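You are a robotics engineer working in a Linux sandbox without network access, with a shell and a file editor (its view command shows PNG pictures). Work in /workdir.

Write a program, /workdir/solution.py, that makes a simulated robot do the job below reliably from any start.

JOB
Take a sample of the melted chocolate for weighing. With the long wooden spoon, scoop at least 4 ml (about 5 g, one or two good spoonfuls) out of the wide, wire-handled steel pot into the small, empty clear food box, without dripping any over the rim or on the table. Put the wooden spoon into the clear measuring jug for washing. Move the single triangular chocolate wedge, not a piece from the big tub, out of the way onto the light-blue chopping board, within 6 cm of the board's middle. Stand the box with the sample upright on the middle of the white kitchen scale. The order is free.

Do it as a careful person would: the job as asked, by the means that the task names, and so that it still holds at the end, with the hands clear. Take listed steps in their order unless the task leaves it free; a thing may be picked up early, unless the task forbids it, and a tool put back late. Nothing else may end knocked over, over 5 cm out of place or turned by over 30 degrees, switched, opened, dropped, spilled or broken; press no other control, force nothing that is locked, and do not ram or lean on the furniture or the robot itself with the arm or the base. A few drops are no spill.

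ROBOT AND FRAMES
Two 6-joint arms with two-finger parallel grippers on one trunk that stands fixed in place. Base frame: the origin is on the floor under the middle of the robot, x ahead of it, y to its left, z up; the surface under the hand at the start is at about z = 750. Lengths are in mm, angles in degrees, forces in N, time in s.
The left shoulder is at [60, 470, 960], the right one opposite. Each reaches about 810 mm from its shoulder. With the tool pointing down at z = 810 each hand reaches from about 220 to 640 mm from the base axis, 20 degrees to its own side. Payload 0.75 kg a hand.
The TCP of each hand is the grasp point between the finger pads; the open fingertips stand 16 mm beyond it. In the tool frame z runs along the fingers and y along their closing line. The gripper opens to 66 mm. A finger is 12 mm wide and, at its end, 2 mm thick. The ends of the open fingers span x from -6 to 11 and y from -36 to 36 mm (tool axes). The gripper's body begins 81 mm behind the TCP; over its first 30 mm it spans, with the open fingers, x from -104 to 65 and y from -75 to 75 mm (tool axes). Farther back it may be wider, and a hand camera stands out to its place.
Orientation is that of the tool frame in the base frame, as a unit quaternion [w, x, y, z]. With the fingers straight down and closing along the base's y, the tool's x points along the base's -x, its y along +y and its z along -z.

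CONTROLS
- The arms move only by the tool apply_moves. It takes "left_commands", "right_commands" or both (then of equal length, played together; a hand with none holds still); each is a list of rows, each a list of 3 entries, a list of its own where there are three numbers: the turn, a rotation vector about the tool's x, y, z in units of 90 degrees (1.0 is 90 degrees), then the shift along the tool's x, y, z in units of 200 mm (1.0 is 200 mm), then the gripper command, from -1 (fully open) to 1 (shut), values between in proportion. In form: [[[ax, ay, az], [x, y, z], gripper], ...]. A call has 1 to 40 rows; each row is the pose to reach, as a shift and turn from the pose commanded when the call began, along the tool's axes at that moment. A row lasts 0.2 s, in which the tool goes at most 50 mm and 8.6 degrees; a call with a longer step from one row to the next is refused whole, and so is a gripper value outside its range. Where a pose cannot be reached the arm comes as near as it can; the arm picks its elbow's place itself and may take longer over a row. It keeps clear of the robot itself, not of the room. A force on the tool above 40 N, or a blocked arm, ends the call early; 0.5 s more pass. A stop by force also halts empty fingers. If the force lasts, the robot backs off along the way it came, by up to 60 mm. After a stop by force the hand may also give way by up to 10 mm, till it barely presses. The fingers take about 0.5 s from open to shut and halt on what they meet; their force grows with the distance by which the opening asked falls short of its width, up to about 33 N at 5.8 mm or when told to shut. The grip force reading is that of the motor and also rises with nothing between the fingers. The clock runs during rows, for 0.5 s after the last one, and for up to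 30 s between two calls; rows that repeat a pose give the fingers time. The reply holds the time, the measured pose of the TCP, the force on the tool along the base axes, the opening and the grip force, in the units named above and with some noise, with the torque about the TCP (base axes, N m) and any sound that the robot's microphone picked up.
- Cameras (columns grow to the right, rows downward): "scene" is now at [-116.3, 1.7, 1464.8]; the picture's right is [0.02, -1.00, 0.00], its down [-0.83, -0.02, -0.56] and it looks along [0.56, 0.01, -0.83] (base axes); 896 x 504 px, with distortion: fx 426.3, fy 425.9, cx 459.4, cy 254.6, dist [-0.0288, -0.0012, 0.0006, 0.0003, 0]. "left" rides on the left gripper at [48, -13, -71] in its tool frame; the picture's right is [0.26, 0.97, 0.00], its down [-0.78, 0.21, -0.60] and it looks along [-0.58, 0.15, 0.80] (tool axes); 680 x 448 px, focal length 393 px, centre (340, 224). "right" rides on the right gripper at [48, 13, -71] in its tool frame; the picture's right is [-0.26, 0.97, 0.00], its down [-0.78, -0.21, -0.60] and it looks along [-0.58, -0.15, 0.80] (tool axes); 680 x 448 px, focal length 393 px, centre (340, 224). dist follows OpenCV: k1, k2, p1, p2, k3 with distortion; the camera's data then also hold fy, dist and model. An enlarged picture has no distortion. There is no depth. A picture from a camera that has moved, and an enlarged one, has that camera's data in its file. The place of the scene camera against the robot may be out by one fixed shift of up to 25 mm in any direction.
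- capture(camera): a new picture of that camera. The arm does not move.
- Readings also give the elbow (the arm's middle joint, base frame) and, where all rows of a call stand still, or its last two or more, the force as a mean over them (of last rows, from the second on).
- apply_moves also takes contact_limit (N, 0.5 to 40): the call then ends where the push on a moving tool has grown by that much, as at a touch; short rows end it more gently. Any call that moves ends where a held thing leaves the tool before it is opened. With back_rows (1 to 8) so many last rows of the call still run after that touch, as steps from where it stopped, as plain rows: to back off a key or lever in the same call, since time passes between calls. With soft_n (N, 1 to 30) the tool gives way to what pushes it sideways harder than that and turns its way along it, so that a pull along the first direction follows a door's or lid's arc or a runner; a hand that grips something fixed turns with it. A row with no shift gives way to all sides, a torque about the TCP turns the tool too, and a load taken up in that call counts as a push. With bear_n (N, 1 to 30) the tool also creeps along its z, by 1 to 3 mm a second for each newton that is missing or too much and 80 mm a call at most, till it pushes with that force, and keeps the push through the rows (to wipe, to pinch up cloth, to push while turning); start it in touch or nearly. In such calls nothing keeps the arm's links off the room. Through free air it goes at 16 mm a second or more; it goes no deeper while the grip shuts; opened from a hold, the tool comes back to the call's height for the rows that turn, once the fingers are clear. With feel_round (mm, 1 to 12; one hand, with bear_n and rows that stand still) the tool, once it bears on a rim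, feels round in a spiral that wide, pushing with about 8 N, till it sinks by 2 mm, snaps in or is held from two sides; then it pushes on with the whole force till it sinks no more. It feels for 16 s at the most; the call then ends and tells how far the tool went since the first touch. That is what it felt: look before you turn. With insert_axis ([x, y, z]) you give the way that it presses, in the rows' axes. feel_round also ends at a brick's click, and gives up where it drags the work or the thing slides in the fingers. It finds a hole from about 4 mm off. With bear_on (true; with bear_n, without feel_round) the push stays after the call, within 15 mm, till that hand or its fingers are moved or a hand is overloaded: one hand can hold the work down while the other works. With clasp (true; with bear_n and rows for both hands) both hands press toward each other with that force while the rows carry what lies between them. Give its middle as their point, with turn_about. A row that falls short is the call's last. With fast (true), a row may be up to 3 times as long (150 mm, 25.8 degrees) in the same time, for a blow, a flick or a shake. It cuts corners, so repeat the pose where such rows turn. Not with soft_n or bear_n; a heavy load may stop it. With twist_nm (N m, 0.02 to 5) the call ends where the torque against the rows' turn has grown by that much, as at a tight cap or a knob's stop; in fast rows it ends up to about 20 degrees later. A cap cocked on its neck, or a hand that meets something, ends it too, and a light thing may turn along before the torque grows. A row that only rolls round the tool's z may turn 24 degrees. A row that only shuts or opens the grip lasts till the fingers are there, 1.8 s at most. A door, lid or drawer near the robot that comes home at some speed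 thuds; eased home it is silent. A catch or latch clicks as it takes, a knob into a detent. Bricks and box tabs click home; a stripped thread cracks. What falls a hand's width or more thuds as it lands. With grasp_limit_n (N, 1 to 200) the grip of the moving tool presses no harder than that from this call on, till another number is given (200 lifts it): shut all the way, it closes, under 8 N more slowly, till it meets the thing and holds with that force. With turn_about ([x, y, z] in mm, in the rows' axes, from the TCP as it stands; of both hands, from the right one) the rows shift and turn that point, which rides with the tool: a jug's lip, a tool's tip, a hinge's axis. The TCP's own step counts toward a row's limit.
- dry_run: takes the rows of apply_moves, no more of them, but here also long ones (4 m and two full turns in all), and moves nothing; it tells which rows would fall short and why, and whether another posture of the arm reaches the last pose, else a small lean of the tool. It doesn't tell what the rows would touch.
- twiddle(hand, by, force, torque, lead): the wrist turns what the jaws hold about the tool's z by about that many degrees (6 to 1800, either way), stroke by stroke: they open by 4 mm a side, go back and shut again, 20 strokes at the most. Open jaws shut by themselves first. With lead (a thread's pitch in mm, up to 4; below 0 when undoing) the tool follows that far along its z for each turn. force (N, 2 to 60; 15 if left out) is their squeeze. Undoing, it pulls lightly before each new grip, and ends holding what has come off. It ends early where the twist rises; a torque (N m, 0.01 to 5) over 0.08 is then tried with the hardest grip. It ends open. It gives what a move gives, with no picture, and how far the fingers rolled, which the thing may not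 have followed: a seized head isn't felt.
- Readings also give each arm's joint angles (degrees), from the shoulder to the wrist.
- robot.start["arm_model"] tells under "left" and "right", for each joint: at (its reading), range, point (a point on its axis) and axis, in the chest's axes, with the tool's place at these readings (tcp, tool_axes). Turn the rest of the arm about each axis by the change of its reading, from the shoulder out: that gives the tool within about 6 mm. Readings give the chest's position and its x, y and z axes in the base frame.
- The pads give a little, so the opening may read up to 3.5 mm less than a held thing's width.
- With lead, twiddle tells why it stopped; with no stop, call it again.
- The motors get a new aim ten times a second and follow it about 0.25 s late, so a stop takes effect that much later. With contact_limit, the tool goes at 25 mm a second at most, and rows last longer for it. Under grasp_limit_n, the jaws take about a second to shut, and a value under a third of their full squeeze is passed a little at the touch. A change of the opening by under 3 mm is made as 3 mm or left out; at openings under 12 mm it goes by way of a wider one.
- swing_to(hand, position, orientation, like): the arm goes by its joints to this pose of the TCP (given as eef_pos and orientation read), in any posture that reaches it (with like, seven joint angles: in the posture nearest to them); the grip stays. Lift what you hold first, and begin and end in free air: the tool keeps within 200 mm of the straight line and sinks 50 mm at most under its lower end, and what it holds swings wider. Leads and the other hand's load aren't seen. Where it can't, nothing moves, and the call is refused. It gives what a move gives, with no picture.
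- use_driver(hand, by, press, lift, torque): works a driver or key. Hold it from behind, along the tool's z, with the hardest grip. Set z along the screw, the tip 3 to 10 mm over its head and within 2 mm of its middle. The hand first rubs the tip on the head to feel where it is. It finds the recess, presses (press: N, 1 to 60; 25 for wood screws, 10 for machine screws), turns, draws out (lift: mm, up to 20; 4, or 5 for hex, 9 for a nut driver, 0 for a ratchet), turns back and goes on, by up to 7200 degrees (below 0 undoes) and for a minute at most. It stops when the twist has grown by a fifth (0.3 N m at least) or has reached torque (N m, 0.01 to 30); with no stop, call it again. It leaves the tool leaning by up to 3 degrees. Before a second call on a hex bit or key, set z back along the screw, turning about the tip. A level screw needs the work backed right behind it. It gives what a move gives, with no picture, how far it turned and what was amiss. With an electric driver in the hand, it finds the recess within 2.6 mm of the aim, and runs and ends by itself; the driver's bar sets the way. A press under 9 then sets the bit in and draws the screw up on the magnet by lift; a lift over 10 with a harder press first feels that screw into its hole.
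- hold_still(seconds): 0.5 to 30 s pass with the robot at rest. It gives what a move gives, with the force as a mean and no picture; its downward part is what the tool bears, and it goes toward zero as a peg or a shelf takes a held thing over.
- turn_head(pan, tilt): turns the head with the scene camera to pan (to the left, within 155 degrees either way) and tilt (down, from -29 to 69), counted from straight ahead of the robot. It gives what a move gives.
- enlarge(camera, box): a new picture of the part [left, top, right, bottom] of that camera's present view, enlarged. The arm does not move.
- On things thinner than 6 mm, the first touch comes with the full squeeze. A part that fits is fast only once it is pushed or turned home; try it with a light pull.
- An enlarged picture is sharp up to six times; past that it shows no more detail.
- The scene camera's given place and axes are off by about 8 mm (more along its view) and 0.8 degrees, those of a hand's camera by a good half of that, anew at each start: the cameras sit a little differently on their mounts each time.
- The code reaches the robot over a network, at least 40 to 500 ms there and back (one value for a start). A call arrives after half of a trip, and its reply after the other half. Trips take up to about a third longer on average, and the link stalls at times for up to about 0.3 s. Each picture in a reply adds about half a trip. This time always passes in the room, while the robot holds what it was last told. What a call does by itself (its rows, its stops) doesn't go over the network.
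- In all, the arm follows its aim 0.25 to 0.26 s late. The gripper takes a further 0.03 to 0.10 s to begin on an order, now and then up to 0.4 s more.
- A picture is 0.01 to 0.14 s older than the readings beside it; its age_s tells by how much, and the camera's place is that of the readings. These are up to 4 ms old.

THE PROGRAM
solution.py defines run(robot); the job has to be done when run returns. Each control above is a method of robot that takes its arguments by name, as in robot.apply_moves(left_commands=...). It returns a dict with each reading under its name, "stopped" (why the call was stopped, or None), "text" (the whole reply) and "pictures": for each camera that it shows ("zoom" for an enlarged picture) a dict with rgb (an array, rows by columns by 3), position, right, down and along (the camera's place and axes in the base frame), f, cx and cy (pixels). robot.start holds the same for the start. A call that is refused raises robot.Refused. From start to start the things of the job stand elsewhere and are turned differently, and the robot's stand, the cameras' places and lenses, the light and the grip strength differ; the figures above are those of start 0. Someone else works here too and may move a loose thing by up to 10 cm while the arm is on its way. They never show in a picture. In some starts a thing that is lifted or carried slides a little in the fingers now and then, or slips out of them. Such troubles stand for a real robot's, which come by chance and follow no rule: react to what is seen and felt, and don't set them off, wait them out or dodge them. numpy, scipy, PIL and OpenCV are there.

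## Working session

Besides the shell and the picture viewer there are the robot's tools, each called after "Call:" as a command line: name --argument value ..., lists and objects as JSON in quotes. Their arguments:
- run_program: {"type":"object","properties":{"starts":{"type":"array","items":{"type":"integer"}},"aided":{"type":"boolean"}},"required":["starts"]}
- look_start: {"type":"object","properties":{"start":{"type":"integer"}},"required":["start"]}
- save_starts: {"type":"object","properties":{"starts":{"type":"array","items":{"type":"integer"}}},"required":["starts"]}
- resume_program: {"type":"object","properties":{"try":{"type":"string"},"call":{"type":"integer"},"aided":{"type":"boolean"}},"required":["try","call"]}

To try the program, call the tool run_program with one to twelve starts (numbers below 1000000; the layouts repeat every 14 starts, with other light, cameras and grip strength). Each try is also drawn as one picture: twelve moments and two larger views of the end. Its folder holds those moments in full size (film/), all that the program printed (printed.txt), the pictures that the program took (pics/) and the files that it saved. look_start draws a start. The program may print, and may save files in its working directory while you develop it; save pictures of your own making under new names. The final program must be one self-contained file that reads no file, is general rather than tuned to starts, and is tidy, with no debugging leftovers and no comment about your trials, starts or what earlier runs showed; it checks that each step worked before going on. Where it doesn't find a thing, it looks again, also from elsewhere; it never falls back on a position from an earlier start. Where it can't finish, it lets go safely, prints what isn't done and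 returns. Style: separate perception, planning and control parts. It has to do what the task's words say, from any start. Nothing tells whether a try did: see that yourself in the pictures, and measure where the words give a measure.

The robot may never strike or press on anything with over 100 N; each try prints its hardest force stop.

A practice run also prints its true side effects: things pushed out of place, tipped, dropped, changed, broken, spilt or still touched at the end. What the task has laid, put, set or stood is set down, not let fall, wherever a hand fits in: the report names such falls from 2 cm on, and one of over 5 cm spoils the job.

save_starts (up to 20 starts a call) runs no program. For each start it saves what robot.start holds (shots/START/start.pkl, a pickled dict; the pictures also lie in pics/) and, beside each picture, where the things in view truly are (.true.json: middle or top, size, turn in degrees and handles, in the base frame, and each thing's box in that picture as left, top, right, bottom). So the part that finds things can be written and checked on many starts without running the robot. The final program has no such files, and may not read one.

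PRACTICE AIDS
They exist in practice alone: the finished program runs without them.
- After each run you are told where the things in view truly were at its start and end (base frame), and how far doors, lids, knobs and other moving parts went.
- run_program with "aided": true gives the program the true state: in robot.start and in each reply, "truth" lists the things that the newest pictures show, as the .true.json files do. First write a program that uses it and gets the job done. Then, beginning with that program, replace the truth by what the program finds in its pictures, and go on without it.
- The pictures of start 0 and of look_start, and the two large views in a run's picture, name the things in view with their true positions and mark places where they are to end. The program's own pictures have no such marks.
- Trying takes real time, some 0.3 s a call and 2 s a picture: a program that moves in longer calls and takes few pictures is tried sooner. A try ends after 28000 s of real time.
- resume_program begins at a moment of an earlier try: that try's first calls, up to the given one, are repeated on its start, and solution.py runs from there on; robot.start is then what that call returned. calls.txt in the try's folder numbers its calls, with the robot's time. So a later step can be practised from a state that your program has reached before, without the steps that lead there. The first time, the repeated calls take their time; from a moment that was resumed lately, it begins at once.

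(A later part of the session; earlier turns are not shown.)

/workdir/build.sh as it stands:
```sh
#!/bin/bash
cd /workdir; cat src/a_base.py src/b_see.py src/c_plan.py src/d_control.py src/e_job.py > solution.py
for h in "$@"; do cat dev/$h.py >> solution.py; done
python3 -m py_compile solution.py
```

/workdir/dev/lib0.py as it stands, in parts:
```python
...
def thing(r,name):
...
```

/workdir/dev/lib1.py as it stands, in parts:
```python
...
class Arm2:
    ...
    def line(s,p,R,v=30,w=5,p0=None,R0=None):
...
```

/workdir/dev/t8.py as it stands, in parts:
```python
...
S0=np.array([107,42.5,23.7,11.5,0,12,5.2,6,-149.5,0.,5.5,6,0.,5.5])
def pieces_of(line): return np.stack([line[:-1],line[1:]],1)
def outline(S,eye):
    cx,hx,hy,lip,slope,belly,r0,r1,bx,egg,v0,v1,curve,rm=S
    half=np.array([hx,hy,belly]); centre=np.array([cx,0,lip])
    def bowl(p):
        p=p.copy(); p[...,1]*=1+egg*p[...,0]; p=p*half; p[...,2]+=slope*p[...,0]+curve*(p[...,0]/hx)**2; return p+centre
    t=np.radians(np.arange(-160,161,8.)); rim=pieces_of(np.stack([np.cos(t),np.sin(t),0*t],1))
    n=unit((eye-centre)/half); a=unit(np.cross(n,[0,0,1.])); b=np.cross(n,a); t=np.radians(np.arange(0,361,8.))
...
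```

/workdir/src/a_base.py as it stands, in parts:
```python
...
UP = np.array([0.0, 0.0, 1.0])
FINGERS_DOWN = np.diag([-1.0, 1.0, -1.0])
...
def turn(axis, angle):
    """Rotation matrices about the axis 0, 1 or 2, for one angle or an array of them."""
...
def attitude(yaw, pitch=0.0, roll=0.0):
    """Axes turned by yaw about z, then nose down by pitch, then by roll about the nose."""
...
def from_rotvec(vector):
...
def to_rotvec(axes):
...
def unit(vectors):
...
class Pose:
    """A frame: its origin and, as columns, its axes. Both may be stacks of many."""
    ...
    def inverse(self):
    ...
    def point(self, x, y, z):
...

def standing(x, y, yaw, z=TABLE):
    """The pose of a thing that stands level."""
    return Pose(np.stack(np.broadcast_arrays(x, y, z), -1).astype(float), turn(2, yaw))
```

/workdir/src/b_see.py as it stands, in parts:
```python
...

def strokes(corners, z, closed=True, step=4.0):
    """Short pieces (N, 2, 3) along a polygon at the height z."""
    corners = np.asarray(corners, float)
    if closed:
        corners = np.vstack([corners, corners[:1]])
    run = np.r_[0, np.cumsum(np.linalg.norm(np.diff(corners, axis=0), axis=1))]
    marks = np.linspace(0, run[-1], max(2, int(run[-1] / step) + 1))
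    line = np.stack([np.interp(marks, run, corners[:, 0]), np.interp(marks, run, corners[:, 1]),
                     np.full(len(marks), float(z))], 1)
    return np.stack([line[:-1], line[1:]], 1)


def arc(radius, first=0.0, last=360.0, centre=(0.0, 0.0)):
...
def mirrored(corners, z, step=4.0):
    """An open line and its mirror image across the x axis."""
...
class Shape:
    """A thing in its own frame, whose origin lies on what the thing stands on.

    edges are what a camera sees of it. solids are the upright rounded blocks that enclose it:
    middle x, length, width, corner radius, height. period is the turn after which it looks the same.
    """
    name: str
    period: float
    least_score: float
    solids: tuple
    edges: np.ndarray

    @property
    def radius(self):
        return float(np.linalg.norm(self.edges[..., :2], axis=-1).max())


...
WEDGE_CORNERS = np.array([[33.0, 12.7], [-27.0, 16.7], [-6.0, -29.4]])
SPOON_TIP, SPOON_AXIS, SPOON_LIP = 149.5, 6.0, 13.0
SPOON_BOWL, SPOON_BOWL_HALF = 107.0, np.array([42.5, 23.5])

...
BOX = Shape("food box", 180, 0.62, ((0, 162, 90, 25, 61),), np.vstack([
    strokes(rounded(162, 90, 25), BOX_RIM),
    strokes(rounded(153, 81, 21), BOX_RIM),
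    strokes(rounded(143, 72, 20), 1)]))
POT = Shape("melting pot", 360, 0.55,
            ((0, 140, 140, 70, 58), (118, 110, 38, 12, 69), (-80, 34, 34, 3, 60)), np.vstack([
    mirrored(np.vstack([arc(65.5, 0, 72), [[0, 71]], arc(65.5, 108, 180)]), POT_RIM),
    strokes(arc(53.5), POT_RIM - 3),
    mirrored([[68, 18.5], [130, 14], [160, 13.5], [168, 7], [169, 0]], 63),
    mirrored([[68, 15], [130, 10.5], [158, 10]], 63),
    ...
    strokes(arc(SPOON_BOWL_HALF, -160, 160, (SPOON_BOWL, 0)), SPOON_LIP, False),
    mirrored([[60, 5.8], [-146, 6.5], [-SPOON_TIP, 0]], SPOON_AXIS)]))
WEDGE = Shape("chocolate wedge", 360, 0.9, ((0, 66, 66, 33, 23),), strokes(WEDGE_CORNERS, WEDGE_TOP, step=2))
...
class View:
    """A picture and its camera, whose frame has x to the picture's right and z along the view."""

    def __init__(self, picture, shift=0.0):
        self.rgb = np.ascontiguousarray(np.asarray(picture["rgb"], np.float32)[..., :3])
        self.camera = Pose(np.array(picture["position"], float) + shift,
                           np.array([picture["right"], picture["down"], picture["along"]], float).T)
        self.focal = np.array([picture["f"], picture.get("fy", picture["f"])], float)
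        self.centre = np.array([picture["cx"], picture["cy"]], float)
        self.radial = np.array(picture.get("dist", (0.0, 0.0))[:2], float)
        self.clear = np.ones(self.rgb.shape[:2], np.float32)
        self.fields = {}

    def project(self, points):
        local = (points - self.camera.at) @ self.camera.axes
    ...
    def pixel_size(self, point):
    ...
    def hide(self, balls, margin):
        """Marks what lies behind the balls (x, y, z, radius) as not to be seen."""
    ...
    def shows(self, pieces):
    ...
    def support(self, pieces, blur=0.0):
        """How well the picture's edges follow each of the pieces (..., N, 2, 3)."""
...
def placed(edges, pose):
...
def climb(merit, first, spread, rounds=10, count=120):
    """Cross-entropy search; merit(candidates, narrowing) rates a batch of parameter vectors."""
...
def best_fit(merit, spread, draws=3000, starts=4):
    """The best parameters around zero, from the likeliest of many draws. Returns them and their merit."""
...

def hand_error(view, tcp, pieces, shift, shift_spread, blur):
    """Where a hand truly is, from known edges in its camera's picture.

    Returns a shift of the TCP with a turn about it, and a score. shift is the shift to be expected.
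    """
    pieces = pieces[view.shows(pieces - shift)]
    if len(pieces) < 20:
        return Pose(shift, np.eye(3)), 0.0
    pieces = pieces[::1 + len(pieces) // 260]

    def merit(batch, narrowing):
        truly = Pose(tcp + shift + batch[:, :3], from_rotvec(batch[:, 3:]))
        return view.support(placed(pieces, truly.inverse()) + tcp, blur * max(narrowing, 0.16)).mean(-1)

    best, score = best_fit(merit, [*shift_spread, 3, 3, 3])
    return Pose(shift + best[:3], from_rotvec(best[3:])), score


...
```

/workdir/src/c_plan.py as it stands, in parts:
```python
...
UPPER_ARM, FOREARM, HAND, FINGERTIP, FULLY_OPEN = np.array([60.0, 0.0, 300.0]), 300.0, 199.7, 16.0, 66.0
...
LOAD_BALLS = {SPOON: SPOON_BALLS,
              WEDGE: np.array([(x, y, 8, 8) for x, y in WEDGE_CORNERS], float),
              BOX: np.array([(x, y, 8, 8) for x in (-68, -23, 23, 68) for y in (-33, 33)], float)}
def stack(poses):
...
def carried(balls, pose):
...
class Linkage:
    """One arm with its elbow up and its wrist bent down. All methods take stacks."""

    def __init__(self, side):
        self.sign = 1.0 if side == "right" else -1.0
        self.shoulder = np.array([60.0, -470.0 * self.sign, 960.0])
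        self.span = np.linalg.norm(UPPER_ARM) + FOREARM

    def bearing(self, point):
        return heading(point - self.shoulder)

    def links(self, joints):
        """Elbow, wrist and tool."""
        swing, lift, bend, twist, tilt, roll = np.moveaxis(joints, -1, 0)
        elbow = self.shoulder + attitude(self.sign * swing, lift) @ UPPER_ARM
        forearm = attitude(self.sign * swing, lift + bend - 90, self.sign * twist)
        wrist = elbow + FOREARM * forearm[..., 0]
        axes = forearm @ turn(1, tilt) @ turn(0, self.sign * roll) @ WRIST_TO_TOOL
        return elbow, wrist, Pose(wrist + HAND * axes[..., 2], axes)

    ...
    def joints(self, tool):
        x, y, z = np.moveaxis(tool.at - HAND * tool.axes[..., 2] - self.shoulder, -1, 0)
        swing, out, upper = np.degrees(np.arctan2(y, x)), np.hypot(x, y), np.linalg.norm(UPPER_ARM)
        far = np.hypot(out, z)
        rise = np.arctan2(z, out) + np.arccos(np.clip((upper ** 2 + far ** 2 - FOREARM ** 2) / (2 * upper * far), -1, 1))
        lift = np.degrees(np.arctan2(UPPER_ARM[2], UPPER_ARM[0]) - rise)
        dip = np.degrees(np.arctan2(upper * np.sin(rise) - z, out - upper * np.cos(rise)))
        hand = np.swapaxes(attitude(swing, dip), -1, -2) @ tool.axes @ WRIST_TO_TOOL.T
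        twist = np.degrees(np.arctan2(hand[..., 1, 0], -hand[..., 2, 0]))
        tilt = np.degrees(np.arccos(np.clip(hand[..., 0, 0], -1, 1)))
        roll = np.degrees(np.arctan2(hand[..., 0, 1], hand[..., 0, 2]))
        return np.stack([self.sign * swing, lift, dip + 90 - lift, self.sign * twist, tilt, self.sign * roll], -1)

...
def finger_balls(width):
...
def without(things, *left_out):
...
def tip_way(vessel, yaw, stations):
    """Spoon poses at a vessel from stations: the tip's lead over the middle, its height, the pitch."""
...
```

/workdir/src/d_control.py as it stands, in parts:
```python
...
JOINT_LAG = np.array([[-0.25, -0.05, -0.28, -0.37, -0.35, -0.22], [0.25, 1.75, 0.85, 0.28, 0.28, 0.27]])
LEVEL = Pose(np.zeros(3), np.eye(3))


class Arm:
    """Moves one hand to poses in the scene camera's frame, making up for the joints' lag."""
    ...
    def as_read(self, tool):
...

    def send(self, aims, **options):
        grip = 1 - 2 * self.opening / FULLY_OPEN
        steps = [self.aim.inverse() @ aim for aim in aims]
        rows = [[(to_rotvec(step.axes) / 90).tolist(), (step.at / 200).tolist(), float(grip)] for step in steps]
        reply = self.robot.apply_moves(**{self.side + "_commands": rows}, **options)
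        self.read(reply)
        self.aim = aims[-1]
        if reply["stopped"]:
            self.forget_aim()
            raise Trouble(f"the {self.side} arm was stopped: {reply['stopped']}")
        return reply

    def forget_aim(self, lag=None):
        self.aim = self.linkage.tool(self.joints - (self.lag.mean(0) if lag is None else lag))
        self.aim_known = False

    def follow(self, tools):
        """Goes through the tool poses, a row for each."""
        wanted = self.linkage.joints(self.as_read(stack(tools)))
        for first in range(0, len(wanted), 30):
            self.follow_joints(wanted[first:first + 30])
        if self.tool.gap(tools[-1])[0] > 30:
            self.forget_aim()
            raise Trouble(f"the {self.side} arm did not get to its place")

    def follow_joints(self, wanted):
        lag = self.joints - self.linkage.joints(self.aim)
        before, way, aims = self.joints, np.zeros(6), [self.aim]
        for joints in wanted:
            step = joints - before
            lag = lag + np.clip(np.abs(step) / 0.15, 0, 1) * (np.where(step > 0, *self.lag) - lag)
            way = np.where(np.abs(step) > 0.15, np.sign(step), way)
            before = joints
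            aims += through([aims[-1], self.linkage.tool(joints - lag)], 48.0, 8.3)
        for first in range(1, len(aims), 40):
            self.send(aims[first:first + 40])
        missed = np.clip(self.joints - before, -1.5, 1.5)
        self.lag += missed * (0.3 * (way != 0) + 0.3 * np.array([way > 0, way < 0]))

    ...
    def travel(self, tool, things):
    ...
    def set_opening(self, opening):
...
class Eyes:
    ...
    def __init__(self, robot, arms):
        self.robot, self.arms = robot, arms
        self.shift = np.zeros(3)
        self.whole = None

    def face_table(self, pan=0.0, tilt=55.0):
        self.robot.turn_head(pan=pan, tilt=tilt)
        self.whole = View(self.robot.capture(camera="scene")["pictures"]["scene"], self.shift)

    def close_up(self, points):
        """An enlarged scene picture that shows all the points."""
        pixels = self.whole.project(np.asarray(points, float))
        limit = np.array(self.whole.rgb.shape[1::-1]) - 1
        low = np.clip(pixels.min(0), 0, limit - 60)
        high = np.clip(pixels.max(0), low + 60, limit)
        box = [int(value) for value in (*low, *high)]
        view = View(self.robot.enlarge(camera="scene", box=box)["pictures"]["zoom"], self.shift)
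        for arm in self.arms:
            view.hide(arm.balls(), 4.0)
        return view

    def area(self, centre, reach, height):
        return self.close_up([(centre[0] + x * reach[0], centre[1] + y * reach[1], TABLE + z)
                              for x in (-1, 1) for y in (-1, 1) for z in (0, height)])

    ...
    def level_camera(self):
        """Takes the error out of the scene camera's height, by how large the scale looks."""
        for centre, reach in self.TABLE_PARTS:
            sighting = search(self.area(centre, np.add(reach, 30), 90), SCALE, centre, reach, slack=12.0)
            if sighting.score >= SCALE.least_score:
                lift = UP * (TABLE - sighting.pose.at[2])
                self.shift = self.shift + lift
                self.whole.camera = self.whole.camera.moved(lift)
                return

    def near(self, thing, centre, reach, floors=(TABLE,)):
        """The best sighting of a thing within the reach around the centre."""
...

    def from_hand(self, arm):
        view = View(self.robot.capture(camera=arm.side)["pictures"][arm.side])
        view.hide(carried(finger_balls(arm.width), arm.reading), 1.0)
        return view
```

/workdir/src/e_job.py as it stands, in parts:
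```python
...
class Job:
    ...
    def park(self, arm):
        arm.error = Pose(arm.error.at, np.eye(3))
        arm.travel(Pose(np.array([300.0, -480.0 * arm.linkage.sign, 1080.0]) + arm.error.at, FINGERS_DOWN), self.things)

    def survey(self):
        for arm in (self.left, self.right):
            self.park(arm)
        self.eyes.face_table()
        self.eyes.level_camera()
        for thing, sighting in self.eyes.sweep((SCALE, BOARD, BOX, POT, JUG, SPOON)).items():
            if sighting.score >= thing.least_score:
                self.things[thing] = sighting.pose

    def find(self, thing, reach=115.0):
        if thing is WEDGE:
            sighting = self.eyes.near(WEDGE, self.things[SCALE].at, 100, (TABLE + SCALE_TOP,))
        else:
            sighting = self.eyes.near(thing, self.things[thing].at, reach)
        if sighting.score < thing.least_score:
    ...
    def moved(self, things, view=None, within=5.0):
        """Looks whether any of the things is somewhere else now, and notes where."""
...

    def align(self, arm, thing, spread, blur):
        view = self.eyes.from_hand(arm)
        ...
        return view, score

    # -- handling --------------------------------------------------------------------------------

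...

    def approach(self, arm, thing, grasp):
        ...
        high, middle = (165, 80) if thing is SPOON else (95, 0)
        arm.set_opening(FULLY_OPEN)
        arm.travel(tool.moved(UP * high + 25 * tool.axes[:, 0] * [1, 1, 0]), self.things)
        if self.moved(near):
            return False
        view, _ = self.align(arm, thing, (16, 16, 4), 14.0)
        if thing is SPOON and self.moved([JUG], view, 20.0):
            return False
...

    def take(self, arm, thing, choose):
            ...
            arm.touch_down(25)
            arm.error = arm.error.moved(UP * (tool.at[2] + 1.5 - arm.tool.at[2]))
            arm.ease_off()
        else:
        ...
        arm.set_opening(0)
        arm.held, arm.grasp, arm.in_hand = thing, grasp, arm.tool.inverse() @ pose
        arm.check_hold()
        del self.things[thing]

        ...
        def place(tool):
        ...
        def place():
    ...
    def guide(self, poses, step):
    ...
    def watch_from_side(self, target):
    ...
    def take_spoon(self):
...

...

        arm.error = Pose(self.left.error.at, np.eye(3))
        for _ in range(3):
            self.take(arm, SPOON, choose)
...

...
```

```bash
cd /workdir; cp -r src /tmp/src_v1; python3 - <<'E'
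import re
s=open('src/b_see.py').read()
s=s.replace('''def strokes(corners, z, closed=True, step=4.0):
    """Short pieces (N, 2, 3) along a polygon at the height z."""''','''def pieces_of(line):
    """The pieces (N, 2, 3) between the points of a line."""
    return np.stack([line[:-1], line[1:]], 1)


def strokes(corners, z, closed=True, step=4.0):
    """Short pieces along a polygon at the height z."""''')
s=s.replace('''    line = np.stack([np.interp(marks, run, corners[:, 0]), np.interp(marks, run, corners[:, 1]),
                     np.full(len(marks), float(z))], 1)
    return np.stack([line[:-1], line[1:]], 1)
''','''    return pieces_of(np.stack([np.interp(marks, run, corners[:, 0]), np.interp(marks, run, corners[:, 1]),
                               np.full(len(marks), float(z))], 1))
''')
s=s.replace("SPOON_TIP, SPOON_AXIS, SPOON_LIP = 149.5, 6.0, 13.0","SPOON_TIP, SPOON_AXIS, SPOON_LIP, SPOON_BELLY = 149.5, 6.0, 10.5, 9.5")
s=s.replace("np.array([42.5, 23.5])","np.array([42.4, 24.0])")
s=s.replace("mirrored([[60, 5.8], [-146, 6.5], [-SPOON_TIP, 0]], SPOON_AXIS)","mirrored([[60, 5.4], [-146, 6.3], [-SPOON_TIP, 0]], SPOON_AXIS)")
s=s[:s.index('def hand_error')]+'''def swivel(pivot, batch):
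    """Motions from rows of a shift and a turn about the pivot."""
    spin = from_rotvec(batch[..., 3:])
    return Pose(pivot + batch[..., :3] - spin @ pivot, spin)


def camera_error(view, pivot, pieces, spread, blur):
    """The motion that brings a camera to where it truly is, from known edges in its picture, and a score."""
    pieces = pieces[view.shows(pieces)]
    if len(pieces) < 20:
        return LEVEL, 0.0
    pieces = pieces[::1 + len(pieces) // 260]

    def merit(batch, narrowing):
        return view.support(placed(pieces, swivel(pivot, batch).inverse()), blur * max(narrowing, 0.16)).mean(-1)

    best, score = best_fit(merit, spread)
    return swivel(pivot, best), score


def spoon_outline(eye):
    """The edges of the spoon in its own frame, as they show to an eye at that place of the frame."""
    half, middle = np.r_[SPOON_BOWL_HALF, SPOON_BELLY], np.array([SPOON_BOWL, 0, SPOON_LIP])
    sight = unit((eye - middle) / half)
    level = unit(np.cross(sight, UP))
    belly = pieces_of(arc(1.0, 0, 180) @ [level, np.cross(sight, level)])
    belly = belly[(belly[:, 0, 2] < -0.3) & (belly[:, 0, 0] > -0.85)]
    bowl = np.vstack([pieces_of(arc(1.0, -160, 160) @ np.eye(3)[:2]), belly])
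    bowl[..., 2] += 0.09 * bowl[..., 0] - 0.18 * bowl[..., 0] ** 2
    flat = np.vstack([mirrored([[58, 5.6], [-144, 6.1]], 0, 6), strokes(arc(6.1, 100, 260, (-144.3, 0)), 0, False, 2.5)])
    across = unit(np.cross([1, 0, 0], eye - SPOON_AXIS * UP))
    return np.vstack([bowl * half + middle, flat[..., :2] @ [[1, 0, 0], across] + SPOON_AXIS * UP])


def held_spoon(views, expected, grip, spread, lowest=-np.inf):
    """The pose of the spoon near the expected one, turning about the grip, and a score for each view.

    What lies under the height lowest is taken to be covered.
    """
    def fit(near, solve):
        outlines = [spoon_outline(near.inverse().point(*view.camera.at)) for view in views]
        outlines = [edges[view.shows(placed(edges, near)) & (placed(edges, near)[:, 0, 2] > lowest)]
                    for view, edges in zip(views, outlines)]

        def poses(batch):
            return near @ swivel(near.inverse().point(*grip), batch)

        def scores(batch, narrowing):
            spoons = poses(batch)
            return np.array([view.support(placed(edges, spoons), 4.0 * max(narrowing, 0.15) / view.pixel_size(near.at)).mean(-1)
                             if len(edges) > 20 else np.zeros(len(batch)) for view, edges in zip(views, outlines)])

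        best = solve(lambda batch, narrowing: scores(batch, narrowing).mean(0))
        return poses(best), scores(best[None], 0.0)[:, 0]

    rough, _ = fit(expected, lambda merit: best_fit(merit, spread, 6000, 6)[0])
    return fit(rough, lambda merit: climb(lambda batch, narrowing: merit(batch, 0.35 * narrowing),
                                          np.zeros(6), [1.5, 1.5, 1.5, 2, 0.8, 0.8], 16, 200))
'''
open('src/b_see.py','w').write(s)

s=open('src/a_base.py').read()
s=s.replace('''def standing(''','''LEVEL = Pose(np.zeros(3), np.eye(3))


def standing(''')
s=s.replace('''    @property
    def yaw(self):''','''    def miss(self, other):
        """The shift and the turn from this pose to the other, along this one's axes."""
        step = self.inverse() @ other
        return np.r_[step.at, to_rotvec(step.axes)]

    @property
    def yaw(self):''')
open('src/a_base.py','w').write(s)

s=open('src/c_plan.py').read()
s=s.replace('''    """One arm with its elbow up and its wrist bent down. All methods take stacks."""

    def __init__(self, side):
        self.sign = 1.0 if side == "right" else -1.0
        self.shoulder = np.array([60.0, -470.0 * self.sign, 960.0])
''','''    """One arm with its elbow up and its wrist bent down. All methods take stacks.

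    offsets is how far the joints truly stand from their readings, shift how far the shoulder from its place.
    """

    def __init__(self, side, offsets=0.0, shift=0.0):
        self.sign = 1.0 if side == "right" else -1.0
        self.offsets = offsets
        self.shoulder = np.array([60.0, -470.0 * self.sign, 960.0]) + shift
''')
s=s.replace("np.moveaxis(joints, -1, 0)","np.moveaxis(joints + self.offsets, -1, 0)")
s=s.replace("        return np.stack([self.sign * swing, lift, dip + 90 - lift, self.sign * twist, tilt, self.sign * roll], -1)",
"        joints = [self.sign * swing, lift, dip + 90 - lift, self.sign * twist, tilt, self.sign * roll]\n        return np.stack(joints, -1) - self.offsets")
open('src/c_plan.py','w').write(s)

s=open('src/d_control.py').read()
a=s.index('LEVEL = Pose'); b=s.index('    def send(')
s=s[:a]+'''

class Belief:
    """Where a hand and what it holds truly are in the scene camera's frame.

    A Kalman filter over the joints' offsets, the shift of the arm, and the shift and turn of the held thing in the hand.
    """

    UNKNOWN = np.array([1.2, 0.8, 0.8, 2.5, 2.5, 3.0, 12, 12, 3, 0, 0, 0, 0, 0, 0])
    DRIFT = np.array([0.1, 0.1, 0.15, 0.5, 0.5, 0.5, 1, 1, 0.7, 0.5, 0.1, 0.3, 0.5, 0.6, 0.2])
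    NEW_HOLD = np.array([0, 0, 0, 0.5, 0.5, 0.5, 4, 4, 2, 6, 1, 3, 3, 5, 1.5])
    SLIP = np.array([0, 0, 0, 0, 0, 0, 0, 0, 0, 10, 0.5, 4, 6, 12, 1.5])

    def __init__(self, side):
        self.side = side
        self.state = np.zeros(15)
        self.cover = np.diag(self.UNKNOWN ** 2)
        self.first_hold = LEVEL

    def linkage(self, state=None):
        state = self.state if state is None else state
        return Linkage(self.side, state[:6], state[6:9])

    def in_hand(self, state=None):
        state = self.state if state is None else state
        return swivel(10.0 * UP, state[9:]) @ self.first_hold

    def loosen(self, spread):
        self.cover = self.cover + np.diag(spread ** 2)

    def take_hold(self, in_hand):
        self.first_hold = in_hand
        self.state[9:] = self.cover[9:] = self.cover[:, 9:] = 0
        self.loosen(self.NEW_HOLD)

    def observe(self, joints, miss, noise):
        """Takes in an observation; miss(tool, in_hand) tells by how much a belief misses it."""
        def missed(state):
            return np.atleast_1d(miss(self.linkage(state).tool(joints), self.in_hand(state)))

        self.loosen(self.DRIFT)
        state = self.state
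        for k in range(3):
            base = missed(state)
            slope = np.stack([missed(state + step) - base for step in 0.01 * np.eye(15)], 1) / 0.01
            doubt = np.linalg.inv(slope @ self.cover @ slope.T + np.diag(np.square(noise)))
            if k == 0 and base @ doubt @ base > 16:
                self.loosen(self.SLIP)
                continue
            gain = self.cover @ slope.T @ doubt
            state = self.state - gain @ (base - slope @ (state - self.state))
        self.state, self.cover = state, self.cover - gain @ slope @ self.cover


class Arm:
    """Moves one hand to poses in the scene camera's frame, making up for the joints' lag."""

    def __init__(self, robot, side):
        self.robot, self.side = robot, side
        self.nominal, self.belief = Linkage(side), Belief(side)
        self.read(robot.start)
        self.aim = self.reading
        self.aim_known = True
        self.lag = JOINT_LAG.copy()
        self.opening = self.width
        self.held = None
        self.grasp = None

    def read(self, reply):
        w, x, y, z = reply[self.side + "_orientation"]
        self.reading = Pose(np.array(reply[self.side + "_eef_pos"], float), Rotation.from_quat([x, y, z, w]).as_matrix())
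        self.joints = self.nominal.joints(self.reading)
        self.width = float(reply[self.side + "_gripper_width"])

    @property
    def linkage(self):
        return self.belief.linkage()

    @property
    def tool(self):
        return self.linkage.tool(self.joints)

    @property
    def in_hand(self):
        return self.belief.in_hand()

    @property
    def load(self):
        """The balls of the held thing in the tool's frame."""
        return carried(LOAD_BALLS[self.held], self.in_hand) if self.held else None

    def observe(self, miss, noise):
        self.belief.observe(self.joints, miss, noise)

    def balls(self):
        """The balls of the arm and the hand where they are now."""
        return np.vstack([self.linkage.balls(self.joints), carried(finger_balls(self.width), self.tool)])

'''+s[b:]
s=s.replace("self.aim = self.linkage.tool(self.joints - (self.lag.mean(0) if lag is None else lag))","self.aim = self.nominal.tool(self.joints - self.lag.mean(0))").replace("def forget_aim(self, lag=None)","def forget_aim(self)")
s=s.replace("wanted = self.linkage.joints(self.as_read(stack(tools)))","wanted = self.linkage.joints(stack(tools))")
s=s.replace("lag = self.joints - self.linkage.joints(self.aim)","lag = self.joints - self.nominal.joints(self.aim)").replace("self.linkage.tool(joints - lag)","self.nominal.tool(joints - lag)")
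a=s.index('    def close_up'); b=s.index('    def area')
s=s[:a]+'''    def enlarged(self, camera, whole, points):
        """An enlarged picture that shows all the points, given a whole view of that camera."""
        pixels = whole.project(np.asarray(points, float))
        limit = np.array(whole.rgb.shape[1::-1]) - 1
        low = np.clip(pixels.min(0), 0, limit - 60)
        high = np.clip(pixels.max(0), low + 60, limit)
        return self.robot.enlarge(camera=camera, box=[int(value) for value in (*low, *high)])["pictures"]["zoom"]

    def close_up(self, points):
        view = View(self.enlarged("scene", self.whole, points), self.fix)
        for arm in self.arms:
            view.hide(arm.balls(), 4.0)
        return view

'''+s[b:]
s=s.replace("self.shift = np.zeros(3)\n        self.whole = None","self.fix = LEVEL\n        self.whole = None\n        self.side_fix = LEVEL\n        self.side = None")
s=s.replace('["scene"], self.shift)','["scene"], self.fix)').replace("self.shift = self.shift + lift","self.fix = self.fix.moved(lift)")
s=s[:s.index('    def from_hand')]+'''    def from_hand(self, arm):
        view = View(self.robot.capture(camera=arm.side)["pictures"][arm.side], arm.tool @ arm.reading.inverse())
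        view.hide(carried(finger_balls(arm.width), arm.tool), 1.0)
        return view

    def set_up_side(self, things, nearest):
        """Finds out where the left hand's camera looks from, by the things and most exactly by one of them."""
        arm = self.arms[0]
        self.side = self.from_hand(arm)
        pieces = np.vstack([placed(thing.edges, pose) for thing, pose in things.items()])
        error, score = camera_error(self.side, arm.tool.at, pieces, (14, 14, 6, 3, 3, 3), 14.0)
        self.side.camera = error @ self.side.camera
        self.side_fix = error @ arm.tool @ arm.reading.inverse()
        pieces = placed(nearest.edges, things[nearest])
        view = self.from_side(pieces.reshape(-1, 3))
        error, close_score = camera_error(view, things[nearest].at, pieces, (2, 2, 2, 0.2, 0.2, 0.2), 14.0)
        self.side_fix = error @ self.side_fix
        return score, close_score

    def from_side(self, points):
        view = View(self.enlarged("left", self.side, points), self.side_fix)
        view.hide(carried(finger_balls(self.arms[0].width), self.side_fix @ self.arms[0].reading), 0.0)
        view.hide(self.arms[1].balls(), 0.0)
        return view
'''
open('src/d_control.py','w').write(s)
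s=open('src/b_see.py').read()
s=s.replace('''z along the view."""

    def __init__(self, picture, shift=0.0):''','''z along the view.

    fix is the motion from where the camera is said to be to where it is.
    """

    def __init__(self, picture, fix=LEVEL):''').replace('''Pose(np.array(picture["position"], float) + shift,
                           np.array''','''fix @ Pose(np.array(picture["position"], float),
                                 np.array''')
open('src/b_see.py','w').write(s)
E
python3 - <<'E'
s=open('/workdir/src/e_job.py').read()
s=s.replace('''        arm.error = Pose(arm.error.at, np.eye(3))
        arm.travel(Pose(np.array([300.0, -480.0 * arm.linkage.sign, 1080.0]) + arm.error.at, FINGERS_DOWN), self.things)''','''        arm.travel(Pose(arm.linkage.shoulder + [240, 10 * -arm.linkage.sign, 120], FINGERS_DOWN), self.things)''')
a=s.index('    def align'); b=s.index('    # -- handling')
s=s[:a]+'''    def align(self, arm, thing, grasp, spread, blur):
        """Finds the hand's true place against the thing, with the hand's camera."""
        view = self.eyes.from_hand(arm)
        pose = self.things[thing]
        error, score = camera_error(view, arm.tool.at, placed(thing.edges, pose), (*spread, 3, 3, 3), blur)
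        view.camera = error @ view.camera
        spot = Pose((pose @ grasp.tool).at, pose.axes)
        from_tool = (error @ arm.tool).inverse() @ spot
        arm.observe(lambda tool, _: spot.miss(tool @ from_tool), (1.2, 1.2, 8, 3, 3, 1.5))
        return view, score

'''+s[b:]
s=s.replace("self.align(arm, thing, (","self.align(arm, thing, grasp, (")
s=s.replace('''            arm.error = arm.error.moved(UP * (tool.at[2] + 1.5 - arm.tool.at[2]))
''','''            arm.observe(lambda hand, _: hand.at[2] - tool.at[2] - 1.5, [1.0])
''')
s=s.replace('''        arm.held, arm.grasp, arm.in_hand = thing, grasp, arm.tool.inverse() @ pose
''','''        arm.held, arm.grasp = thing, grasp
        arm.belief.take_hold(grasp.tool.moved(UP * (arm.tool.at[2] - tool.at[2])).inverse())
''')
s=s.replace('''        arm.error = Pose(arm.error.at, np.eye(3))
        arm.set_opening(FULLY_OPEN)
        options''','''        arm.set_opening(FULLY_OPEN)
        options''')
s=s.replace('''                   self.things)

    def look_at_spoon(self, tag):
        pass
''','''                   self.things)
        self.find(POT)
        self.find(BOX)
        return self.eyes.set_up_side(without(self.things, WEDGE), POT)

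    def look_at_spoon(self, vessel, spread=(6, 6, 6, 4, 4, 3), lowest=-np.inf):
        """Finds the held spoon from above and from the side."""
        arm = self.right
        spoon, rim = self.spoon(), self.things[vessel].moved(UP * vessel.solids[0][-1])
        ends = spoon.place([[SPOON_TIP, 0, 0], [-SPOON_TIP, 0, 0]])
        points = np.vstack([ends + margin for margin in np.vstack([np.eye(3), -np.eye(3)]) * 35])
        views = [self.eyes.close_up(np.vstack([points, rim.place(strokes(arc(75.0), 0)[:, 0])])), self.eyes.from_side(points)]
        seen, scores = held_spoon(views, spoon, arm.tool.at, spread, lowest)
        arm.observe(lambda tool, in_hand: seen.miss(tool @ in_hand), (1.5, 1.0, 1.0, 6, 0.5, 0.5))
        return spoon, seen, scores
''')
s=s.replace("        arm.error = Pose(self.left.error.at, np.eye(3))\n","")
open('/workdir/src/e_job.py','w').write(s)
E
cat > dev/hook.py <<'E'

# ==== development hook ====
import pickle as _pk, time as _tm, traceback as _tb
np.set_printoptions(precision=1, suppress=True, linewidth=220)
class _Log:
    def __init__(s, robot): s._r = robot; s.start = robot.start; s.Refused = robot.Refused; s.truth = {}; s.t = 0; s.n = 0; s.pics = []; s._note(robot.start)
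    def _note(s, r):
        for t in r.get('truth', []) or []: s.truth[t['name'] + ('' if 'centre' in t else '_top')] = t
        if 'time_s' in r: s.t = r['time_s']
        s.pics = (s.pics + list((r.get('pictures') or {}).values()))[-2:]
        for l in r.get('text', '').split('\n'):
            if 'sound' in l or 'heard' in l or 'short' in l: _say('   >>', l[:200], log=s)
    def __getattr__(s, k):
        f = getattr(s._r, k)
        def g(**kw):
            r = f(**kw); s.n += 1; s._note(r)
            sd = 'left' if 'left_commands' in kw or kw.get('hand') == 'left' else 'right'
            if 'time_s' in r: open('log.txt', 'a').write(f"{s.n} {s.t} {k} {sd} rows {len(kw.get(sd + '_commands', []))} {({a: b for a, b in kw.items() if 'commands' not in a and a not in ('position', 'orientation', 'like', 'hand')})} p {r[sd + '_eef_pos']} F {r[sd + '_force']} w {r[sd + '_gripper_width']} {r[sd + '_finger_force']} {r['stopped'] or ''} | {' '.join(l for l in r['text'].splitlines() if not l.startswith(('left', 'right', 'chest', 'head', 'time', 'truth')))[:260]}\n")
            return r
        return g
_L = None; _REC = []
def _wrap(cls, name, after):
    f = getattr(cls, name)
    def g(s, *a, **k):
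        r = f(s, *a, **k); after(s, r, *a, **k); return r
    setattr(cls, name, g)
def _say(*a, log=None): l = log or _L; print(f'[{l.n} {l.t:.0f}s]', *a, file=open('say.txt', 'a'))
def _tr(name): t = _L.truth.get(name, {}); return t.get('centre'), t.get('yaw'), t.get('tilt')
_wrap(Job, 'align', lambda s, r, arm, thing, *a: _say('align', arm.side, thing.name, f'{r[1]:.2f}', 'tool-read', arm.tool.at - arm.reading.at, to_rotvec(arm.tool.axes @ arm.reading.axes.T), 'state', arm.belief.state[:9]))
_wrap(Job, 'find', lambda s, r, th, *a, **k: _say('find', th.name, r.at, round(r.yaw), _tr(th.name)))
_wrap(Eyes, 'set_up_side', lambda s, r, *a, **k: _say('side', np.round(r, 2).tolist()))
_wrap(Arm, 'touch_down', lambda s, r, *a: _say('touch', s.side, s.reading.at, 'tool', s.tool.at))
_wrap(Job, 'take', lambda s, r, arm, th, *a, **k: _say('took', th.name, 'w', arm.width, 'q', arm.joints, 'tool in thing', arm.in_hand.inverse().at, 'z', arm.in_hand.inverse().axes[:, 2].round(2).tolist(), _tr(th.name)))
_wrap(Job, 'moved', lambda s, r, th, *a: r and _say('MOVED', [(t.name, s.things[t].at, _tr(t.name)) for t in th if t in s.things]))
def _true_pot():
    t = _L.truth['melting pot']; return t['centre'] + turn(2, t['yaw']) @ [0, 37, 0]
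def _look(s, r, vessel, *a, **k):
    exp, seen, scores = r[:3]; now = s.spoon(); tip = lambda p: p.point(SPOON_TIP, 0, 6); rel = attitude(now.yaw).T @ (tip(now) - s.things[vessel].at)
    extra = ''
    if 'wooden spoon' in _L.truth:
        t = _L.truth['wooden spoon']; off = (s.things[POT].at - _true_pot()) * [1, 1, 0]
        extra = f"centre err {now.point(0, 0, 8) - off - t['centre']} true tilt {t['tilt']}"
    _say('look', vessel.name[-3:], np.round(scores, 2).tolist(), 'surprise', tip(seen) - tip(exp), 'left', tip(seen) - tip(now), 'tip', rel, f'pitch {now.pitch:.1f} tilt {np.degrees(np.arccos(now.axes[2, 2])):.0f}', extra, 'w', s.right.width, 'q', s.right.joints.round(), 'st', s.right.belief.state)
_wrap(Job, 'look_at_spoon', _look)
_run = run
def run(robot):
    global _L
    _L = _Log(robot); t0 = _tm.time()
    try: _run(_L)
    except Exception: _tb.print_exc()
    _say('end', f'{_tm.time() - t0:.0f}s real')
E
cat > dev/exp1.py <<'E'

def _run(robot):
    job = Job(robot); job.survey()
    job.watch_from_side((job.things[POT].at + job.things[BOX].at) / 2 + 70 * UP)
    job.take_spoon(); pot = job.things[POT]; yaw = job.right.linkage.bearing(pot.at) - 10
    job.guide([tip_way(pot, yaw, [(20, 150, 0)])[0]], 25.0)
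    job.guide(tip_way(pot, yaw, [(20, 110, 15)]), 14.0); job.look_at_spoon(POT, (12, 12, 12, 5, 7, 4))
    job.guide(tip_way(pot, yaw, [(10, 72, 50)]), 10.0); job.look_at_spoon(POT)
    _pk.dump((job.right.belief.state, job.right.belief.cover, job.right.belief.first_hold.at, job.right.belief.first_hold.axes), open('bel.pkl', 'wb'))
    for lead in (0, 22, 32, 40):
        job.guide(tip_way(pot, yaw, [(lead, 26, 50)]), 6.0); job.look_at_spoon(POT, lowest=796)
        for z in range(23, -3, -2):
            job.guide(tip_way(pot, yaw, [(lead, z, 50)]), 6.0); sp = job.spoon(); t = _L.truth['wooden spoon']
            off = (job.things[POT].at - _true_pot()) * [1, 1, 0]
            dev = sp.point(0, 0, 8) - off - t['centre']
            _say(lead, z, 'tip', attitude(yaw).T @ (sp.point(SPOON_TIP, 0, 6) - pot.at), f'pitch {sp.pitch:.1f}', 'dev', dev, t['tilt'], t['foot_top_z'], 'w', job.right.width, _tr('melting pot'))
            if z == 23: d0 = t['foot_top_z'][0] - sp.point(SPOON_TIP, 0, 6)[2]
            if t['foot_top_z'][0] - sp.point(SPOON_TIP, 0, 6)[2] - d0 > 3.5 or job.right.width > 11.9: break
        job.guide(tip_way(pot, yaw, [(lead, 26, 50)]), 6.0)
E
./build.sh hook exp1
```

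```text
(no output)
```

Call:
run_program --starts '[16]' --aided true

```text
start 16: the program ran to its end; ended at 92 s after 54 calls; force stops 0; side effects: wooden spoon is still touched; picture: runs/017_start16/film.png
truly, at the start (base frame, mm): wooden spoon middle [370.0, -180.0, 758.0], turned 0.0 degrees; melting pot middle [479.0, -50.0, 784.0], turned 90.0 degrees; food box middle [306.0, 94.0, 780.0], turned 2.0 degrees; measuring jug middle [425.0, -280.0, 822.0], turned 0.0 degrees; chocolate wedge middle [381.0, 293.0, 779.0], turned -90.0 degrees; chopping board top [607.0, 213.0, 758.0], turned -93.0 degrees; kitchen scale pan top [378.0, 300.0, 768.0], turned -90.0 degrees; kitchen scale tare button middle [274.0, 245.0, 769.0], slid to -0.0 (shut 0.0, open 2.0); kitchen scale middle [360.0, 300.0, 759.0], turned -90.0 degrees
truly, at the end (base frame, mm): wooden spoon middle [352.0, -106.0, 876.0], turned 37.0 degrees; melting pot middle [479.0, -50.0, 784.0], turned 90.0 degrees; food box middle [306.0, 94.0, 780.0], turned 2.0 degrees; measuring jug middle [425.0, -280.0, 822.0], turned 0.0 degrees; chocolate wedge middle [381.0, 293.0, 779.0], turned -90.0 degrees; chopping board top [607.0, 213.0, 758.0], turned -93.0 degrees; kitchen scale pan top [378.0, 300.0, 768.0], turned -90.0 degrees; kitchen scale tare button middle [274.0, 245.0, 769.0], slid to -0.0 (shut 0.0, open 2.0); kitchen scale middle [360.0, 300.0, 759.0], turned -90.0 degrees; label strip middle [602.0, -262.0, 751.0], its own corners [[550.0, -231.0, 750.0], [554.0, -299.0, 750.0], [654.0, -293.0, 750.0], [650.0, -225.0, 750.0]], 100% lying open; chopping board middle [608.0, 225.0, 754.0], turned -93.0 degrees; label sheet middle [703.0, -66.0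, 750.0], its own corners [[501.0, 78.0, 750.0], [507.0, -219.0, 751.0], [905.0, -210.0, 750.0], [899.0, 87.0, 750.0]], 100% lying open; gas knob middle [669.0, 193.0, 798.0], turned to 0.0 degrees (shut 0.0, open 170.0); gold pouch middle [738.0, -152.0, 751.0], its own corners [[667.0, -121.0, 750.0], [681.0, -206.0, 751.0], [809.0, -183.0, 751.0], [795.0, -98.0, 751.0]], 100% lying open; cartridge lever middle [669.0, 137.0, 784.0], slid to 34.0 (shut 0.0, open 34.0); gold pouch middle [741.0, -160.0, 751.0], its own corners [[668.0, -132.0, 751.0], [686.0, -216.0, 751.0], [814.0, -189.0, 750.0], [796.0, -104.0, 751.0]], 100% lying open
truly, parts that move: kitchen scale tare button slides from 0 (shut) to 2 (open) mm: -0 at the start, -0 to -0 on the way, -0 at the end; gas knob turns from 0 (shut) to 170 (open) degrees: 0 at the start, 0 to 0 on the way, 0 at the end; cartridge lever slides from 0 (shut) to 34 (open) mm: 34 at the start, 34 to 34 on the way, 34 at the end
Traceback (most recent call last):
  File "solution.py", line 1404, in run
    try: _run(_L)
         ~~~~^^^^
  File "solution.py", line 1425, in _run
    job.guide(tip_way(pot, yaw, [(lead, 26, 50)]), 6.0)
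    ~~~~~~~~~^^^^^^^^^^^^^^^^^^^^^^^^^^^^^^^^^^^^^^^^^^
  File "solution.py", line 1224, in guide
    self.right.follow(self.spoon_tools(sum((level_way(a, b, step) for a, b in zip([self.spoon()] + poses, poses)), [])))
    ~~~~~~~~~~~~~~~~~^^^^^^^^^^^^^^^^^^^^^^^^^^^^^^^^^^^^^^^^^^^^^^^^^^^^^^^^^^^^^^^^^^^^^^^^^^^^^^^^^^^^^^^^^^^^^^^^^^^
  File "solution.py", line 881, in follow
    raise Trouble(f"the {self.side} arm did not get to its place")
<run_path>.Trouble: the right arm did not get to its place
```

```bash
cd /workdir; cat runs/017_start16/say.txt; tail -8 runs/017_start16/log.txt
```

```text
[9 26s] find melting pot [438.1 -54.6 750. ] 1 ([479.0, -50.0, 784.0], 90.0, 0)
[10 26s] find food box [303.   88.2 750. ] 3 ([306.0, 94.0, 780.0], 2.0, 0)
[12 26s] side [0.86, 0.97]
[15 34s] align right wooden spoon 1.18 tool-read [ -4.4 -10.3  -1.6] [-1.   1.4 -5.9] state [-0.8  0.1  0.1  1.2  2.5  4.2 -0.5 -0.1  0.1]
[18 40s] align right wooden spoon 1.23 tool-read [ -3.8 -10.8  -1.5] [-1.7  1.4 -6.8] state [-0.8  0.2  0.2  1.1  3.3  4.6  0.2  3.5  0.4]
[21 44s] align right wooden spoon 1.21 tool-read [ -1.4 -12.5  -1.1] [-2.1  1.5 -7.4] state [-0.9  0.1  0.1  1.5  3.8  4.6  2.6  4.1  0.5]
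[26 53s] touch right [ 326.1 -172.2  768.5] tool [ 325.7 -185.4  767.8]
[37 65s] took wooden spoon w 11.1 q [ 55.7  28.4 112.7 -23.8  39.8  65.2] tool in thing [-45.8   1.7  18.1] z [0.21, -0.17, -0.96] ([370.0, -189.0, 758.0], 0.0, 1)
[43 74s] look pot [1.15, 1.09] surprise [ 5.3 -0.2 10.3] left [ 0.4 -0.5 -0. ] tip [ 21.8  -1.5 110. ] pitch 12.4 tilt 12 centre err [ 5.  -0.3 -1.9] true tilt 13 w 11.1 q [ 57.  16.  97. -10.  69.  14.] st [-1.   0.2  0.2  1.   3.3  4.4  4.7 -0.8  0.2 -0.4 -0.2  0.6 -1.5 -3.  -0.2]
[44 79s]    >> right hand out of reach, approached as far as the arm can: row 12 (row 12: joint 5 at its end (1 is at the shoulder); short by 8.0 mm and 3.0 degrees)
[46 79s] look pot [0.92, 0.93] surprise [-0.2 -9.6 -4.5] left [-0.1 -0.9 -0.5] tip [10.5 -5.8 67.6] pitch 44.6 tilt 45 centre err [ 7.1 -4.7 -3.9] true tilt 45 w 11.1 q [ 53.  47.  40.  -5. 124.   4.] st [-1.8  0.3 -0.2  0.7  2.5  3.7 -1.4 -5.3  0.  -0.1 -0.2  1.1 -1.6 -1.  -0.3]
[49 83s] look pot [1.09, 0.81] surprise [ 4.1  4.3 -7.7] left [ 0.1  0.  -0.3] tip [15.4  4.  16. ] pitch 45.4 tilt 46 centre err [ 13.9  -5.2 -13.1] true tilt 46 w 11.1 q [ 54.  50.  44.  -4. 119.   3.] st [-2.   0.4 -0.2  0.2  2.4  3.5 -1.7 -5.7  0.1 -8.2 -0.4  5.1 -2.5 -1.4 -1.7]
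[50 85s] 0 23 tip [ 7.2  0.7 14.2] pitch 46.5 dev [ 13.9  -4.2 -12.1] 47 [771.0, 1002.0] w 11.1 ([479.0, -50.0, 784.0], 90.0, 0)
[51 87s] 0 21 tip [ 4.5  2.  10.1] pitch 47.3 dev [ 13.8  -4.7 -12.7] 48 [767.0, 1001.0] w 11.1 ([479.0, -50.0, 784.0], 90.0, 0)
[52 88s] 0 19 tip [1.9 0.4 3. ] pitch 48.3 dev [ 13.4  -4.1 -13. ] 49 [760.0, 998.0] w 11.4 ([479.0, -50.0, 784.0], 90.0, 0)
[53 90s] 0 17 tip [-1.9 -1.9 -3.7] pitch 49.4 dev [ 12.9  -6.1 -13.9] 49 [757.0, 993.0] w 11.4 ([479.0, -50.0, 784.0], 90.0, 0)
[54 92s] end 248s real
41 74.2 apply_moves right rows 5 {} p [307.9, -144.8, 915.8] F [-8.3, -11.3, -1.9] w 11.1 26.0  | 
44 78.9 apply_moves right rows 13 {} p [342.3, -112.7, 961.1] F [-21.5, -29.2, -11.4] w 11.1 25.6  | 
47 82.6 apply_moves right rows 7 {} p [340.5, -107.7, 919.5] F [-16.5, -23.6, -3.8] w 11.1 26.3  | 
50 85.4 apply_moves right rows 3 {} p [333.5, -107.5, 919.8] F [-14.8, -22.5, -3.7] w 11.1 26.2  | 
51 86.7 apply_moves right rows 2 {} p [333.2, -107.9, 917.5] F [-16.7, -22.8, -3.9] w 11.1 26.4  | 
52 88.2 apply_moves right rows 2 {} p [333.1, -107.4, 912.5] F [-12.7, -16.8, -0.9] w 11.4 25.4  | 
53 89.5 apply_moves right rows 3 {} p [333.1, -108.5, 908.0] F [-17.0, -23.9, -2.7] w 11.4 25.9  | 
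54 91.5 apply_moves right rows 6 {} p [331.2, -110.9, 906.6] F [-10.0, -14.6, -4.1] w 11.1 25.7  | 
```

```bash
cd /workdir/runs/017_start16/pics; ls *.png | tail -8; python3 ../../../dev/mont.py /tmp/m1.png 3 640 $(ls *.png | tail -6)
```

```text
023_zoom.png
025_right.png
052_zoom.png
053_zoom.png
055_zoom.png
056_zoom.png
059_zoom.png
060_zoom.png
```

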